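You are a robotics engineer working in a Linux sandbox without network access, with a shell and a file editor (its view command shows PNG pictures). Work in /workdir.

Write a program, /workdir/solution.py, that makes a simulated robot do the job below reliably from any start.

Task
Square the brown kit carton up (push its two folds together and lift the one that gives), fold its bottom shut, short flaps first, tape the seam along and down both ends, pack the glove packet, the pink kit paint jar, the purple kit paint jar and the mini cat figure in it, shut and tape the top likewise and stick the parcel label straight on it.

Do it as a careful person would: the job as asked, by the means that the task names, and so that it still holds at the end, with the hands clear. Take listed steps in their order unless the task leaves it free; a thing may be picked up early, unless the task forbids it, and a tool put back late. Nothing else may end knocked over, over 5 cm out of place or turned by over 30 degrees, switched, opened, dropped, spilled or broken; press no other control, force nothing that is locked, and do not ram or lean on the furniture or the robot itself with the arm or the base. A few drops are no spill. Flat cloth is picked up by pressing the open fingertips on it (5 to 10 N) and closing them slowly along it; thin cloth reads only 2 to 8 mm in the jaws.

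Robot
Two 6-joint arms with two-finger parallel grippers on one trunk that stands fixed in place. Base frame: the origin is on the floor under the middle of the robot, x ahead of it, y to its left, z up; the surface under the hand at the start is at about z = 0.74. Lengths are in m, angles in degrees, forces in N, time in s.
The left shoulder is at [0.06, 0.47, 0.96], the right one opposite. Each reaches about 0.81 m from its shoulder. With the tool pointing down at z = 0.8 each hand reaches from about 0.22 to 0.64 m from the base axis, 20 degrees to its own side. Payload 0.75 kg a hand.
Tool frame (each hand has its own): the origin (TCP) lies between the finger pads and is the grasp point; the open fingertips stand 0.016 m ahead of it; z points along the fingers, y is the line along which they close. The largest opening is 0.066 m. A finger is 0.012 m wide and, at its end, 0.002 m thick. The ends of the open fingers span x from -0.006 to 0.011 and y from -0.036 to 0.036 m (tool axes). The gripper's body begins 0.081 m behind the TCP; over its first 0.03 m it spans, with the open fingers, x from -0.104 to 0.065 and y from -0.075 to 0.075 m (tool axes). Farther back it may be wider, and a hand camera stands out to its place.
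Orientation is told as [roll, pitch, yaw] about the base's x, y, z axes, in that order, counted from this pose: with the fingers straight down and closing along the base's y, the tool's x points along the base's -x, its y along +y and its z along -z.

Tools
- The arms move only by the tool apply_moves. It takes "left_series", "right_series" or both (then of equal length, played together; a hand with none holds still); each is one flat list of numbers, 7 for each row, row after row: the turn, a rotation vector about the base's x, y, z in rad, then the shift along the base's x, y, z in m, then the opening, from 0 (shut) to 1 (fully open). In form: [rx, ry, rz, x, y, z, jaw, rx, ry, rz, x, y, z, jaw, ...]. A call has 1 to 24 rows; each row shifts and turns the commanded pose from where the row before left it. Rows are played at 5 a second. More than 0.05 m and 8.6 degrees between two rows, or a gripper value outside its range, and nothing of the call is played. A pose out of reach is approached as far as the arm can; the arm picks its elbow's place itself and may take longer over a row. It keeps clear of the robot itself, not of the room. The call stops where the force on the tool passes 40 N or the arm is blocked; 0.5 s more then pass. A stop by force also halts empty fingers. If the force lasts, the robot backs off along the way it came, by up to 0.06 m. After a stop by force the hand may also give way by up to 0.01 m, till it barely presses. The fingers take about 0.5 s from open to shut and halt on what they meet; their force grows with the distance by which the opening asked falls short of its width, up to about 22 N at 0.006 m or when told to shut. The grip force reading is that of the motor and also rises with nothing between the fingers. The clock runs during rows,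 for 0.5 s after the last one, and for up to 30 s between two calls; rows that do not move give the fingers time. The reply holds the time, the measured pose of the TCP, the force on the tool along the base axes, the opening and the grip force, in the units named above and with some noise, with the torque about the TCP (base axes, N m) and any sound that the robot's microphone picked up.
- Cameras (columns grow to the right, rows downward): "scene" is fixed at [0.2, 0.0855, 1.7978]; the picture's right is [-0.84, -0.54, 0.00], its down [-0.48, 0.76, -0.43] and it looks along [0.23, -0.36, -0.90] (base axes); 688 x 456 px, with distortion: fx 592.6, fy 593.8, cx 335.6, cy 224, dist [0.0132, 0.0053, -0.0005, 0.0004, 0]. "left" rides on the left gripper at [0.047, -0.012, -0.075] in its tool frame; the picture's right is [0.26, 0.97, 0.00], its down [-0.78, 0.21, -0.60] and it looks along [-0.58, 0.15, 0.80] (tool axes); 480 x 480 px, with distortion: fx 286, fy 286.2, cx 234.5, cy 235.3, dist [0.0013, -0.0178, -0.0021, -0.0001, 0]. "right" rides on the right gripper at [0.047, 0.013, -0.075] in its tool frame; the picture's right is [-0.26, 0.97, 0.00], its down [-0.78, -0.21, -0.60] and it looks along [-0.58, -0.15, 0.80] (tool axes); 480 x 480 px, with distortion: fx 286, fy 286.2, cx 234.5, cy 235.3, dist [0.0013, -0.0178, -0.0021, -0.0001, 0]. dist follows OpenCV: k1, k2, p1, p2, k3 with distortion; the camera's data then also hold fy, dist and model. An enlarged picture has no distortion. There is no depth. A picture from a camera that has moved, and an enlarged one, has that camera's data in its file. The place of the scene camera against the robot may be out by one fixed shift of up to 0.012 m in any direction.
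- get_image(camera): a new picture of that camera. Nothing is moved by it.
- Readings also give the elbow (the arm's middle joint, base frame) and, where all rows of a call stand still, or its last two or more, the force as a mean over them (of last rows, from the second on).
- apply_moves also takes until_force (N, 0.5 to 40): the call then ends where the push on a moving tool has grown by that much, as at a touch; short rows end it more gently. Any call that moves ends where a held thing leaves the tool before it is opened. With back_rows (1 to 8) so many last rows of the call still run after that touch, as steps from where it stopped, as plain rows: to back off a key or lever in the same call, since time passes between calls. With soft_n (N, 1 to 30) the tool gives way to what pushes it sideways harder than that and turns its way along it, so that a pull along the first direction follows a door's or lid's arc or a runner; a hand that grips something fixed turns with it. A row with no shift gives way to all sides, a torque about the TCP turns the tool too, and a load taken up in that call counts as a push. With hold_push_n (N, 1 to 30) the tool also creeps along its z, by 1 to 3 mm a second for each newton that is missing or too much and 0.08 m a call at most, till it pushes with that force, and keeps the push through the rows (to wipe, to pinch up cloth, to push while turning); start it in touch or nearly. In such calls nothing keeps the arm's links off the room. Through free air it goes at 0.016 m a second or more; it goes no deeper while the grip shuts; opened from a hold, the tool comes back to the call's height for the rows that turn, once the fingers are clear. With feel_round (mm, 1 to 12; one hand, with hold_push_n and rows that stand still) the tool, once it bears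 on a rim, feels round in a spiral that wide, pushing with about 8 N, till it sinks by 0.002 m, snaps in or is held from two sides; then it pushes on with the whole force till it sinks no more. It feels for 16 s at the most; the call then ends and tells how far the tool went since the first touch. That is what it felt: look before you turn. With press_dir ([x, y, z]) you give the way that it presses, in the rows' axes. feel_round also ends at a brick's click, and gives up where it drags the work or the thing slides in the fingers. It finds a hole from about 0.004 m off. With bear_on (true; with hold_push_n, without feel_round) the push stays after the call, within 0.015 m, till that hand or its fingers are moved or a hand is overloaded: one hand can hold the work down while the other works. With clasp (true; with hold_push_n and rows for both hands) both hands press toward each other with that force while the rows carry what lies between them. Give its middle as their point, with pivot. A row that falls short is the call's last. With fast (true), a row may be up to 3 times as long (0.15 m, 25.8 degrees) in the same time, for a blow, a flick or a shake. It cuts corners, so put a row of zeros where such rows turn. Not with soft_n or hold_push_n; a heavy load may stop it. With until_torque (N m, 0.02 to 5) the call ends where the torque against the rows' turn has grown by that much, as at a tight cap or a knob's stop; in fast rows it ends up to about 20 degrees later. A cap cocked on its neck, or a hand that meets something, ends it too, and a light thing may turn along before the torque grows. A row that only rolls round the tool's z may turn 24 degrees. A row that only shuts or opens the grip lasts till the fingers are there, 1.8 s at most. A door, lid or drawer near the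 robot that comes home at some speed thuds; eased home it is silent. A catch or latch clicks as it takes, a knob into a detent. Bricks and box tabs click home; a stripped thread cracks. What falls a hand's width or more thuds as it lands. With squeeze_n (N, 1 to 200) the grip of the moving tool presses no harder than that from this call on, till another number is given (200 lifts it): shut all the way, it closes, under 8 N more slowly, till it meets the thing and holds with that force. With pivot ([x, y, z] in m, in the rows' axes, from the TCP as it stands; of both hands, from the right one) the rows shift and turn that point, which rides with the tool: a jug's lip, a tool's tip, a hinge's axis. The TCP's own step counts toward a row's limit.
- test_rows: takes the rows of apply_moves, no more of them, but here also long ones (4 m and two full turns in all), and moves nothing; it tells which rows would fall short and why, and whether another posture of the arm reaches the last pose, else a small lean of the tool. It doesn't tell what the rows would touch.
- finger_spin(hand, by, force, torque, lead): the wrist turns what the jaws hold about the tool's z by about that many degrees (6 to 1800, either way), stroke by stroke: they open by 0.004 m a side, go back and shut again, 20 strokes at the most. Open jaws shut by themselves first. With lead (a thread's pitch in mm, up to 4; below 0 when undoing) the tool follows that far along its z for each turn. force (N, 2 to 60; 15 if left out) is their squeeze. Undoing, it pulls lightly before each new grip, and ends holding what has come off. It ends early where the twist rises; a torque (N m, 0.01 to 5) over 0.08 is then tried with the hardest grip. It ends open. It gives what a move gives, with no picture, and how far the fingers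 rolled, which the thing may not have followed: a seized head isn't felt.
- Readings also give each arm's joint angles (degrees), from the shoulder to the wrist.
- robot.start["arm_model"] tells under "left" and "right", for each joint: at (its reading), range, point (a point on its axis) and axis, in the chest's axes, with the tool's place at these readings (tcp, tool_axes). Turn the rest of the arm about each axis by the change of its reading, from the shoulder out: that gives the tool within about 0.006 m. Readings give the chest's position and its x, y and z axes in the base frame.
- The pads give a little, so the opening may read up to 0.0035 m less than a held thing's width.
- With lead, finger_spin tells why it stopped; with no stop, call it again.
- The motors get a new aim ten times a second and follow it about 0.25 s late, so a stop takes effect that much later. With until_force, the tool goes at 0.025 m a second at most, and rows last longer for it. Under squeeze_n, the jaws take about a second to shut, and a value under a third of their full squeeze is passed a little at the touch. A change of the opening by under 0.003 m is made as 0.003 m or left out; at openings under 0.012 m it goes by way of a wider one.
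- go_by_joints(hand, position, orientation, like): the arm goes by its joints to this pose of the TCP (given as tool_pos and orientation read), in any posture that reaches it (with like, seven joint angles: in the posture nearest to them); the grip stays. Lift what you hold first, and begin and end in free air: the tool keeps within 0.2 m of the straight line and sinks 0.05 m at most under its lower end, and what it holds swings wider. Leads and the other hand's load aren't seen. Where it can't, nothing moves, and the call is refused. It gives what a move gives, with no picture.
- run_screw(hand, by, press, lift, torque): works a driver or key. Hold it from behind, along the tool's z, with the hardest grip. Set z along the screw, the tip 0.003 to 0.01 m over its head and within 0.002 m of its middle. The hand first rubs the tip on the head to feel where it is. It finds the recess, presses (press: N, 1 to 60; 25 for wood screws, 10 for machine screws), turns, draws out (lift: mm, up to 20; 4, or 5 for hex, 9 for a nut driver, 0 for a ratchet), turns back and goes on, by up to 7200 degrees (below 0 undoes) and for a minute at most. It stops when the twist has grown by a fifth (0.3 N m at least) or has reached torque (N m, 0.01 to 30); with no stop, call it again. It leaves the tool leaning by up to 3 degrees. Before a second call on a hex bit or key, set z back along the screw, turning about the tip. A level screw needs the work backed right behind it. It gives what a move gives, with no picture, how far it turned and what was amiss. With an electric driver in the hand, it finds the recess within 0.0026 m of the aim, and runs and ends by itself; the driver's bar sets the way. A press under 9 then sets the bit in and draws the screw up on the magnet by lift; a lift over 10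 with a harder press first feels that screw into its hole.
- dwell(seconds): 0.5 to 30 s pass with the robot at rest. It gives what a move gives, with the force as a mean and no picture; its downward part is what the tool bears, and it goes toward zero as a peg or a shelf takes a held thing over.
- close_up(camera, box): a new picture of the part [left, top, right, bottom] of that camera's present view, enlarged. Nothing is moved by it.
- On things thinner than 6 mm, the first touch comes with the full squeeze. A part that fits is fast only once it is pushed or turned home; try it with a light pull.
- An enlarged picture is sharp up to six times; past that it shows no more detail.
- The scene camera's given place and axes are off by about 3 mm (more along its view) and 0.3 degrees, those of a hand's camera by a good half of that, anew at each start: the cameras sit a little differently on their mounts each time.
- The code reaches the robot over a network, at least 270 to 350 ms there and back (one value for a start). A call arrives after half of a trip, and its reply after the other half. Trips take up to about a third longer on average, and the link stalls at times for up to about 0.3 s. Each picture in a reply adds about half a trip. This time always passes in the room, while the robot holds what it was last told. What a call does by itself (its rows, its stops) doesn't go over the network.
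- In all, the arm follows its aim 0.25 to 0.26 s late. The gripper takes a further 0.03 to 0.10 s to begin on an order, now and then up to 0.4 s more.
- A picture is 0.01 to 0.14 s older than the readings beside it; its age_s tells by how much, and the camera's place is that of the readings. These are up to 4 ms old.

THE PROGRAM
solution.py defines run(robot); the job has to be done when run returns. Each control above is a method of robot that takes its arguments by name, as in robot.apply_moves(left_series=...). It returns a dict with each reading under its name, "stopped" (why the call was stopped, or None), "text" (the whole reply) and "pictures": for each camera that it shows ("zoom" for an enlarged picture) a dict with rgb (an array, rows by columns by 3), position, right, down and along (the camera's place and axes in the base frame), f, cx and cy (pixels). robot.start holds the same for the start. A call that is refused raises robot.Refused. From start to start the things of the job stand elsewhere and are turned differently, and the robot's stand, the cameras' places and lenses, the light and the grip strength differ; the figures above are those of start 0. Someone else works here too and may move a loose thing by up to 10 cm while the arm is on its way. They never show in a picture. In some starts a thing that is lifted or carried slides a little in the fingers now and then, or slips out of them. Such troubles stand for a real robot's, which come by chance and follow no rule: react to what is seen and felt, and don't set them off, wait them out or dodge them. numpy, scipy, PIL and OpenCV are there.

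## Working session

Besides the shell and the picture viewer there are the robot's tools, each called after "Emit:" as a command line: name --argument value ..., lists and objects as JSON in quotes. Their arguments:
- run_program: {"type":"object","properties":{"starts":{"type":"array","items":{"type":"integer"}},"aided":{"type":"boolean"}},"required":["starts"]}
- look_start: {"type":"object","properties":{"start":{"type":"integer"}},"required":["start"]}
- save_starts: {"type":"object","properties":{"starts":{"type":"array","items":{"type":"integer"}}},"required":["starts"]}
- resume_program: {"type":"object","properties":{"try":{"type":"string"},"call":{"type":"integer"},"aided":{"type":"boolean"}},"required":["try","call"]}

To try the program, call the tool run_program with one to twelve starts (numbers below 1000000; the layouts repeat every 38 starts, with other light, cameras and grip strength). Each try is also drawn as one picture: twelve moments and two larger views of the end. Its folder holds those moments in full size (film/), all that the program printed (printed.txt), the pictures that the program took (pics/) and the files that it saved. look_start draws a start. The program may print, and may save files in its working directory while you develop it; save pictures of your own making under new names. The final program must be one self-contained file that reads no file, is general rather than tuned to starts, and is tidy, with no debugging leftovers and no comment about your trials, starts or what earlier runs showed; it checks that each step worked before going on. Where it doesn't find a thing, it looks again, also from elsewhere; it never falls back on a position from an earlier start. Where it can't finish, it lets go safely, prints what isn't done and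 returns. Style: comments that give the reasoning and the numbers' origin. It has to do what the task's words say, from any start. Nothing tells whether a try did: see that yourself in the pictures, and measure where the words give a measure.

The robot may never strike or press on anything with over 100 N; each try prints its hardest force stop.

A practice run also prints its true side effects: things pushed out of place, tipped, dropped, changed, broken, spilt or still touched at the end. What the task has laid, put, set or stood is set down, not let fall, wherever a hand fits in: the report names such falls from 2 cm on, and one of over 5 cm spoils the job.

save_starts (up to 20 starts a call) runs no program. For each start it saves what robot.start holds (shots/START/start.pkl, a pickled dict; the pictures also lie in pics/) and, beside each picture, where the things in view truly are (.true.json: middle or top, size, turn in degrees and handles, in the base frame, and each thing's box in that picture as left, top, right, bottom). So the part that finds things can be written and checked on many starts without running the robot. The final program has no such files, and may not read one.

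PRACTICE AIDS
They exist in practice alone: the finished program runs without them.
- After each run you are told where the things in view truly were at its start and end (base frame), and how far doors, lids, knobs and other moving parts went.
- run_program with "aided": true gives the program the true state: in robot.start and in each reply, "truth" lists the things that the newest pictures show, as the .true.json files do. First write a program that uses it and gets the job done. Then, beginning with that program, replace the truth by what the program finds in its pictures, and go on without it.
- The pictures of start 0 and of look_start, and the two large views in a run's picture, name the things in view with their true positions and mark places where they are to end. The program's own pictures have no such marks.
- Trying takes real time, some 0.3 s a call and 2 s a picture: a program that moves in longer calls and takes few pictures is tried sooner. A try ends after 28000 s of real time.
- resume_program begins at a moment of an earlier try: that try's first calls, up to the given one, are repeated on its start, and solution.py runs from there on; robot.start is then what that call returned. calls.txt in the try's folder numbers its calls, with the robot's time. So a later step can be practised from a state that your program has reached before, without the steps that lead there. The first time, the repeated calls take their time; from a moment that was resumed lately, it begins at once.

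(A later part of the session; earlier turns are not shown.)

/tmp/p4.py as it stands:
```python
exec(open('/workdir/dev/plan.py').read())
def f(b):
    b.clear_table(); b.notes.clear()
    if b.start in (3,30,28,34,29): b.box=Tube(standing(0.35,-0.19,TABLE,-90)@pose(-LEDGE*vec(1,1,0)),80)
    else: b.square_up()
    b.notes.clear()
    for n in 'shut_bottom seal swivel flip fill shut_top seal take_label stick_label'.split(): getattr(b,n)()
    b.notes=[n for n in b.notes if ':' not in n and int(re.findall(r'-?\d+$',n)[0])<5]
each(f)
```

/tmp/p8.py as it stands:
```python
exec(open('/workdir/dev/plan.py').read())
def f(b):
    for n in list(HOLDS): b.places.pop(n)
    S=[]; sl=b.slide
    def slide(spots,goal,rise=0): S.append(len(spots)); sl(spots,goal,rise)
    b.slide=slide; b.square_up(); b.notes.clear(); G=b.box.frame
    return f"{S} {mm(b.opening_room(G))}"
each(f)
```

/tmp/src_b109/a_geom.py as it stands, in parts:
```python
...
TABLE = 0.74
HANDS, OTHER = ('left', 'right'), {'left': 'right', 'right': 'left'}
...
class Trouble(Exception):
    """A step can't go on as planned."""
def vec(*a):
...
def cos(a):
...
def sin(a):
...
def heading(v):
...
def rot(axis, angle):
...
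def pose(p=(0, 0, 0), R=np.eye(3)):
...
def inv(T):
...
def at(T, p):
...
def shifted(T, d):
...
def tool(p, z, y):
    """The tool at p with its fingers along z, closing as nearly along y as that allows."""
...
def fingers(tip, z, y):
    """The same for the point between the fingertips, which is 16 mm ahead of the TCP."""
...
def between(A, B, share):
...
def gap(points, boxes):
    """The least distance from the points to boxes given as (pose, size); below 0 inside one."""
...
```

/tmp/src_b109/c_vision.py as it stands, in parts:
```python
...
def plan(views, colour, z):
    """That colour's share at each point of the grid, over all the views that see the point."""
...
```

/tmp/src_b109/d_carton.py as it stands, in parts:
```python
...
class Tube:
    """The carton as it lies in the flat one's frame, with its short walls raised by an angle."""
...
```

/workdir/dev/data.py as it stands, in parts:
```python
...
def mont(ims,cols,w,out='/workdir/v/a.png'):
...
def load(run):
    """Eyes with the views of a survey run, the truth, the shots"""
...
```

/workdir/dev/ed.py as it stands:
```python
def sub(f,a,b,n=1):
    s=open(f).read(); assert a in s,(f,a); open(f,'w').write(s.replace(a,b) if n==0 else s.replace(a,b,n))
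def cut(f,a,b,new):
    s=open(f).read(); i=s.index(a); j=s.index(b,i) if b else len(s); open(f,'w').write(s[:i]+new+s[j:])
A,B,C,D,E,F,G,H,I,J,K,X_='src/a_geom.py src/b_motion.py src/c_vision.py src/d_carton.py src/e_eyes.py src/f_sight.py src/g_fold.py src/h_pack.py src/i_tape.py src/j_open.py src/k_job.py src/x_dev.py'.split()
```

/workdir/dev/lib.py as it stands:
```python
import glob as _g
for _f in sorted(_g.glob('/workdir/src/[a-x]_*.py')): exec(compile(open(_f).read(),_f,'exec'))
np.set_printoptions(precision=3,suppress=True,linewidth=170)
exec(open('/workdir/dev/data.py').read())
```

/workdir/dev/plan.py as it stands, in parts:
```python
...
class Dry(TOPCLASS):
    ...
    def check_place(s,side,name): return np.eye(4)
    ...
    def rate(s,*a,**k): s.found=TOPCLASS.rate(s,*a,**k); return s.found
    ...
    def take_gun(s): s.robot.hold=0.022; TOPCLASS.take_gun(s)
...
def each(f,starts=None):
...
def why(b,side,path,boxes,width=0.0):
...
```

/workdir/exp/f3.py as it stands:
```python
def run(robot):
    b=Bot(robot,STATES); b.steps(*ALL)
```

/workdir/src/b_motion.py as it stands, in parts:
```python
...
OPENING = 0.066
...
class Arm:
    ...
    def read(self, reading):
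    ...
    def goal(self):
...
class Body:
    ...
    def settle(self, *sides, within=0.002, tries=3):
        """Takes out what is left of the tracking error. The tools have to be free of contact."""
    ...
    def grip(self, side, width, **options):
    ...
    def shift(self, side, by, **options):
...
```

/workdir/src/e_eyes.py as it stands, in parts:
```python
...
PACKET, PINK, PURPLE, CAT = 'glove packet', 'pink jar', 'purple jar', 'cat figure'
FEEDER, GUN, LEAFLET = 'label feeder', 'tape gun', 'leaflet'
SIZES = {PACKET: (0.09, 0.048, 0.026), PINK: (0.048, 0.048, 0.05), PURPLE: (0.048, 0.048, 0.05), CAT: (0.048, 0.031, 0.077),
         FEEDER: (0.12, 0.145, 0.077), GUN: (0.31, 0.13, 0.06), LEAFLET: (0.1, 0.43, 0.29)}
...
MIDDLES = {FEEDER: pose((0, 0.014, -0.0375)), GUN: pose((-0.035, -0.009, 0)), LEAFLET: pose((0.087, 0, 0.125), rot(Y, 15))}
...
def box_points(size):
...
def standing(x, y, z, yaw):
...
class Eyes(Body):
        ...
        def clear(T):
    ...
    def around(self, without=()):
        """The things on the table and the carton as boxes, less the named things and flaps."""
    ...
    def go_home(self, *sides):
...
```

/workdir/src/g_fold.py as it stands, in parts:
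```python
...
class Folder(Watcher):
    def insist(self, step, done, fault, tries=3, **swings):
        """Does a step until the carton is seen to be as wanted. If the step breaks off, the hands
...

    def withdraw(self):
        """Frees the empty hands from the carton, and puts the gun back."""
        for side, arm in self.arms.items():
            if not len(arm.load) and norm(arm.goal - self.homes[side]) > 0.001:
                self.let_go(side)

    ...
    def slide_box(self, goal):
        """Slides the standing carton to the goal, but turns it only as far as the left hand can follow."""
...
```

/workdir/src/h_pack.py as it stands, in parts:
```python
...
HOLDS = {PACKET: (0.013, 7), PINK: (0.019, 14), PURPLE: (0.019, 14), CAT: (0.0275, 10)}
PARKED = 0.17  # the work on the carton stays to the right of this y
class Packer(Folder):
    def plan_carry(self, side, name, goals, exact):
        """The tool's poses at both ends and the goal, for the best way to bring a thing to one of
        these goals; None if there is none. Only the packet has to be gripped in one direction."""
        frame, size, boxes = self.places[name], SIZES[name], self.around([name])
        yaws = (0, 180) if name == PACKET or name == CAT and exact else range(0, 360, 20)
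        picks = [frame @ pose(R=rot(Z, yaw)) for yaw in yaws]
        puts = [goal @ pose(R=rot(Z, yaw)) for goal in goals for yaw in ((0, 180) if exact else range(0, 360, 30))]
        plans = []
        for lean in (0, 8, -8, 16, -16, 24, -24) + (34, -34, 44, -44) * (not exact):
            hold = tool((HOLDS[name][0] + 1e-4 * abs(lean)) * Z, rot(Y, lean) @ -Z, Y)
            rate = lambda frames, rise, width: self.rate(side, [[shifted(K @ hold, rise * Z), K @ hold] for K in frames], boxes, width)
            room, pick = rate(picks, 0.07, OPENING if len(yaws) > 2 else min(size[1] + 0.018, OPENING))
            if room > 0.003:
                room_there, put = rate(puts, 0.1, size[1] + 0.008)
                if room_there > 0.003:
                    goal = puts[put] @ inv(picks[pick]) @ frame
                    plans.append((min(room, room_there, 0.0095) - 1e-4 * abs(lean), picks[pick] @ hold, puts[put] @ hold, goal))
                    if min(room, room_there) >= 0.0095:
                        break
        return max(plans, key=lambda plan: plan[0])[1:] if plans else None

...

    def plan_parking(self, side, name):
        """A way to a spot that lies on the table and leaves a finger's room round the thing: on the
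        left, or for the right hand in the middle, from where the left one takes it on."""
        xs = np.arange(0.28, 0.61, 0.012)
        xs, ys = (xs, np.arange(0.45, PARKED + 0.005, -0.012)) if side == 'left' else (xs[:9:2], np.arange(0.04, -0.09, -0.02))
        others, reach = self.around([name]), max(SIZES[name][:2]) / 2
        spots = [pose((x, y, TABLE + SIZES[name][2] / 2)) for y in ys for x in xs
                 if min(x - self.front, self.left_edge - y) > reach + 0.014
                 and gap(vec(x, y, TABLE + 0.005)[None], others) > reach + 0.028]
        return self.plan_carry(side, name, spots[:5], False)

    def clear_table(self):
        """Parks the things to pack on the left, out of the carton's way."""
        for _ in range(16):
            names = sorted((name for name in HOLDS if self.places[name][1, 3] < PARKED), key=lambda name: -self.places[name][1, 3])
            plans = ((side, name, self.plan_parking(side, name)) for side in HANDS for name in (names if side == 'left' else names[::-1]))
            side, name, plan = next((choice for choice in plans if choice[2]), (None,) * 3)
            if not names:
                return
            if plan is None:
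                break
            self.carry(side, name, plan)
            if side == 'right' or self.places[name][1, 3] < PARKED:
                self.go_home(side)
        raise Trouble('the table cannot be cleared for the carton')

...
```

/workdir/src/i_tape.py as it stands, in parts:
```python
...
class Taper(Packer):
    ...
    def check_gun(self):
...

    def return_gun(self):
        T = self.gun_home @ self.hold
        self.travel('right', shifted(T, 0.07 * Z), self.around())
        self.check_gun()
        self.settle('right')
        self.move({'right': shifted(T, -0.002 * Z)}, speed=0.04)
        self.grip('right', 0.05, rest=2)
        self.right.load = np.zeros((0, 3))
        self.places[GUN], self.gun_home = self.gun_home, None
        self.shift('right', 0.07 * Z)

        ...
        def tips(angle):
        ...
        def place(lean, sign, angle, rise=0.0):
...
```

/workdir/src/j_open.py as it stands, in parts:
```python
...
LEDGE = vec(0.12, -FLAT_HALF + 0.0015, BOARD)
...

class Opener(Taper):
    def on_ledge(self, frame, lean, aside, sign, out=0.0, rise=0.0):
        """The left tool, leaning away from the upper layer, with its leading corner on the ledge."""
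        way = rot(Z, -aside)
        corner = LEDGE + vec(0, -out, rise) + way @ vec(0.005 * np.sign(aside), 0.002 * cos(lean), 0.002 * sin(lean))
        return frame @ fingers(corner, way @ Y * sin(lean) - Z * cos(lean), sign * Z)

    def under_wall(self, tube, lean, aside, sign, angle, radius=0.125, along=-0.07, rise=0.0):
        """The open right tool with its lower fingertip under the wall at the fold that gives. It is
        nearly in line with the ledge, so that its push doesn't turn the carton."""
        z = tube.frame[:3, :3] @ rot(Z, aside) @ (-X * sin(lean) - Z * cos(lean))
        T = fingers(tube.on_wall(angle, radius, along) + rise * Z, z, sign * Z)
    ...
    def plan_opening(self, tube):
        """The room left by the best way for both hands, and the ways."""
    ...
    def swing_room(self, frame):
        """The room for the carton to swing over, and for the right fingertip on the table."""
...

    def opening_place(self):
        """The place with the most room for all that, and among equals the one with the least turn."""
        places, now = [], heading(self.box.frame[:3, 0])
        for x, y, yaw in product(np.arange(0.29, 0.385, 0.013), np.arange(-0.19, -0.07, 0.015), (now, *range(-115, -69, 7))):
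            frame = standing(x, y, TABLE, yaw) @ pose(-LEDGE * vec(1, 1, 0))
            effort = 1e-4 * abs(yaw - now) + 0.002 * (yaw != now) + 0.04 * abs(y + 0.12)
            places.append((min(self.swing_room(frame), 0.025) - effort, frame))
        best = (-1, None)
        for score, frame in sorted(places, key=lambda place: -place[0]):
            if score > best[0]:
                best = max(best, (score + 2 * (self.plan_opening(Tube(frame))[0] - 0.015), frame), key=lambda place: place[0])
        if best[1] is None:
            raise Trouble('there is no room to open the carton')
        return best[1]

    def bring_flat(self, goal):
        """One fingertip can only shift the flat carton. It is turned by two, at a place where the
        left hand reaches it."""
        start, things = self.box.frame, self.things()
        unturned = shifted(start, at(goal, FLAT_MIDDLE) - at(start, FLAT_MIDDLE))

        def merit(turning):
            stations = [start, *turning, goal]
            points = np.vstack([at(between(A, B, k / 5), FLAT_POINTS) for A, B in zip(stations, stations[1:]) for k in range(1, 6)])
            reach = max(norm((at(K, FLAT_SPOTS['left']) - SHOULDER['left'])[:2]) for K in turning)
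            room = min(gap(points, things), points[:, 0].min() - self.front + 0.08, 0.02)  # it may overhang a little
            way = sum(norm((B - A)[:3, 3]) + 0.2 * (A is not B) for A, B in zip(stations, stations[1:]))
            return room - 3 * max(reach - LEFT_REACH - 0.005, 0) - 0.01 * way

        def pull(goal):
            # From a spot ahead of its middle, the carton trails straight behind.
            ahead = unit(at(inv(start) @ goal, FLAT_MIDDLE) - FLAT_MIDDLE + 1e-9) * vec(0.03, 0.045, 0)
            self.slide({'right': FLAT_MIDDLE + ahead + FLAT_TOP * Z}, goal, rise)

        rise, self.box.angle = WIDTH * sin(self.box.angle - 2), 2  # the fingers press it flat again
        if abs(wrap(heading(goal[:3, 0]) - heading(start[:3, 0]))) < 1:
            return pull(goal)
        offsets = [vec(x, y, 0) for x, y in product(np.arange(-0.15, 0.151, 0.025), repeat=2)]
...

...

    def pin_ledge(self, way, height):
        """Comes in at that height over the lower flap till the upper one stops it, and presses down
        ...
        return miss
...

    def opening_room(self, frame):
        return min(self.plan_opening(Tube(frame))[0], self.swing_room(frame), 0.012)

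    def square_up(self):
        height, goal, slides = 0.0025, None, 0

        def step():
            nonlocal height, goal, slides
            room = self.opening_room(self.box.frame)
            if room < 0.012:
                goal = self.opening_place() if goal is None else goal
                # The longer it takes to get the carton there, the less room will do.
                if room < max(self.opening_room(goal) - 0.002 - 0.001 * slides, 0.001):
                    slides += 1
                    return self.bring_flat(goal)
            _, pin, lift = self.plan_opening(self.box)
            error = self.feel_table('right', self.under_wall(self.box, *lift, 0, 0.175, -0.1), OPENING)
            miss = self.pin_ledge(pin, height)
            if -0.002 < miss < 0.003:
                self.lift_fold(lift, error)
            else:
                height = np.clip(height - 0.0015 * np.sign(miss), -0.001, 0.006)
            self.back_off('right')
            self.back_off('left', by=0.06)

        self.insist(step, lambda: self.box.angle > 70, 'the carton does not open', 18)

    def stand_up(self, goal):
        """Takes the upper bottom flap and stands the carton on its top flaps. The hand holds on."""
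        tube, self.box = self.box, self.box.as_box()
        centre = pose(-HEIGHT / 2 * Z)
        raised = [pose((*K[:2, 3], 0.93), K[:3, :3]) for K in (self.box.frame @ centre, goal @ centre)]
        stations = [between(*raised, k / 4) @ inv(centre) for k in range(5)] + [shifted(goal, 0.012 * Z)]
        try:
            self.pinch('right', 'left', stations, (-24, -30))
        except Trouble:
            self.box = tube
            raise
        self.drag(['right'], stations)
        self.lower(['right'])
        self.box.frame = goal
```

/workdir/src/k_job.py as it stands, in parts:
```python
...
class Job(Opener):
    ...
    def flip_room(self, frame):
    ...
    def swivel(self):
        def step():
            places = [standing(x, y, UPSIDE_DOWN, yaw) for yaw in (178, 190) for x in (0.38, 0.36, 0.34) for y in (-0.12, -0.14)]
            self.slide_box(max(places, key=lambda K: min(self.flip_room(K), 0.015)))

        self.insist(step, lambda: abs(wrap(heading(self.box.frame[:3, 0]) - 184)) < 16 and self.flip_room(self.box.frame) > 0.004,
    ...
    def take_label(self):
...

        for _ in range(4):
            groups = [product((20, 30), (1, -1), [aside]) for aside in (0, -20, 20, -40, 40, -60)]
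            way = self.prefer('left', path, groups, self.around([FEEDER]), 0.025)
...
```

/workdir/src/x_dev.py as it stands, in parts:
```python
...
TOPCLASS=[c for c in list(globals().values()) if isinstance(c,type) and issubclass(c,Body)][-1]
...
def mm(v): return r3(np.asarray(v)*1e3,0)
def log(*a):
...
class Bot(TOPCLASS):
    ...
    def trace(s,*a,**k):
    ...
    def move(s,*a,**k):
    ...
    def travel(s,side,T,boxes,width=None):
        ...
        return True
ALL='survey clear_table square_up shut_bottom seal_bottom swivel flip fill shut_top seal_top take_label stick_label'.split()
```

```bash
cd /workdir; python3 - <<'E'
exec(open('dev/lib.py').read())
import json,glob
ims=[cv2.imread(f'shots/{s}/pics/000_scene.png')[...,::-1] for s in (17,28,34,3)]
mont(ims,2,688)
for s in (3,30):
    T=json.load(open(glob.glob(f'shots/{s}/pics/000_scene.true.json')[0]))
    T=T if isinstance(T,list) else T.get('things',T)
    for t in T:
        if 'label' in t['name']: print(t)
E
grep -n "def grid" -A6 src/c_vision.py
```

```text
{'name': 'parcel label', 'centre': [0.515, -0.009, 0.815], 'size': [0.076, 0.114, 0.0], 'yaw': -78.0, 'tilt': 0, 'foot_top_z': [0.814, 0.816], 'box': [184, 240, 257, 298]}
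{'name': 'label feeder', 'centre': [0.541, -0.004, 0.777], 'size': [0.12, 0.118, 0.075], 'yaw': -78.0, 'tilt': 0, 'foot_top_z': [0.74, 0.815], 'box': [167, 226, 252, 306]}
{'name': 'parcel label', 'centre': [0.474, 0.006, 0.815], 'size': [0.076, 0.114, 0.0], 'yaw': -58.0, 'tilt': 0, 'foot_top_z': [0.814, 0.816], 'box': [231, 226, 293, 268]}
{'name': 'label feeder', 'centre': [0.496, 0.02, 0.777], 'size': [0.12, 0.118, 0.075], 'yaw': -58.0, 'tilt': 0, 'foot_top_z': [0.74, 0.815], 'box': [216, 217, 276, 289]}
72:def grid(z):
73-    """Points 4 mm apart on a level over the table, as far as the hands reach."""
74-    x, y = np.meshgrid(np.arange(0.152, 0.82, 0.004), np.arange(-0.84, 0.58, 0.004), indexing='ij')
75-    return np.stack([x, y, np.full_like(x, z)], -1)
76-
77-
78-def sample(image, pixels):
```

View /workdir/v/a.png

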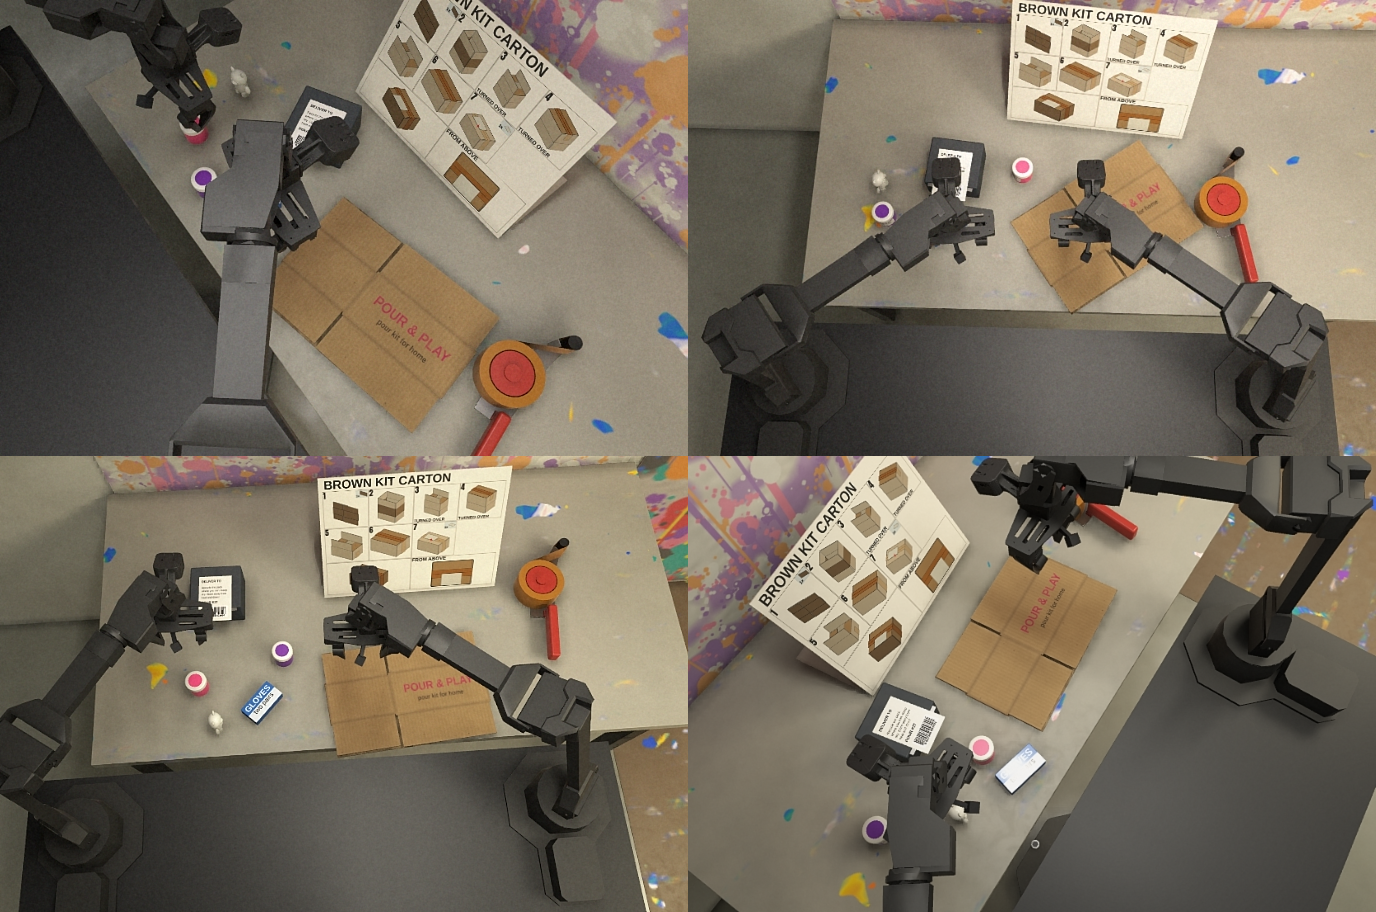

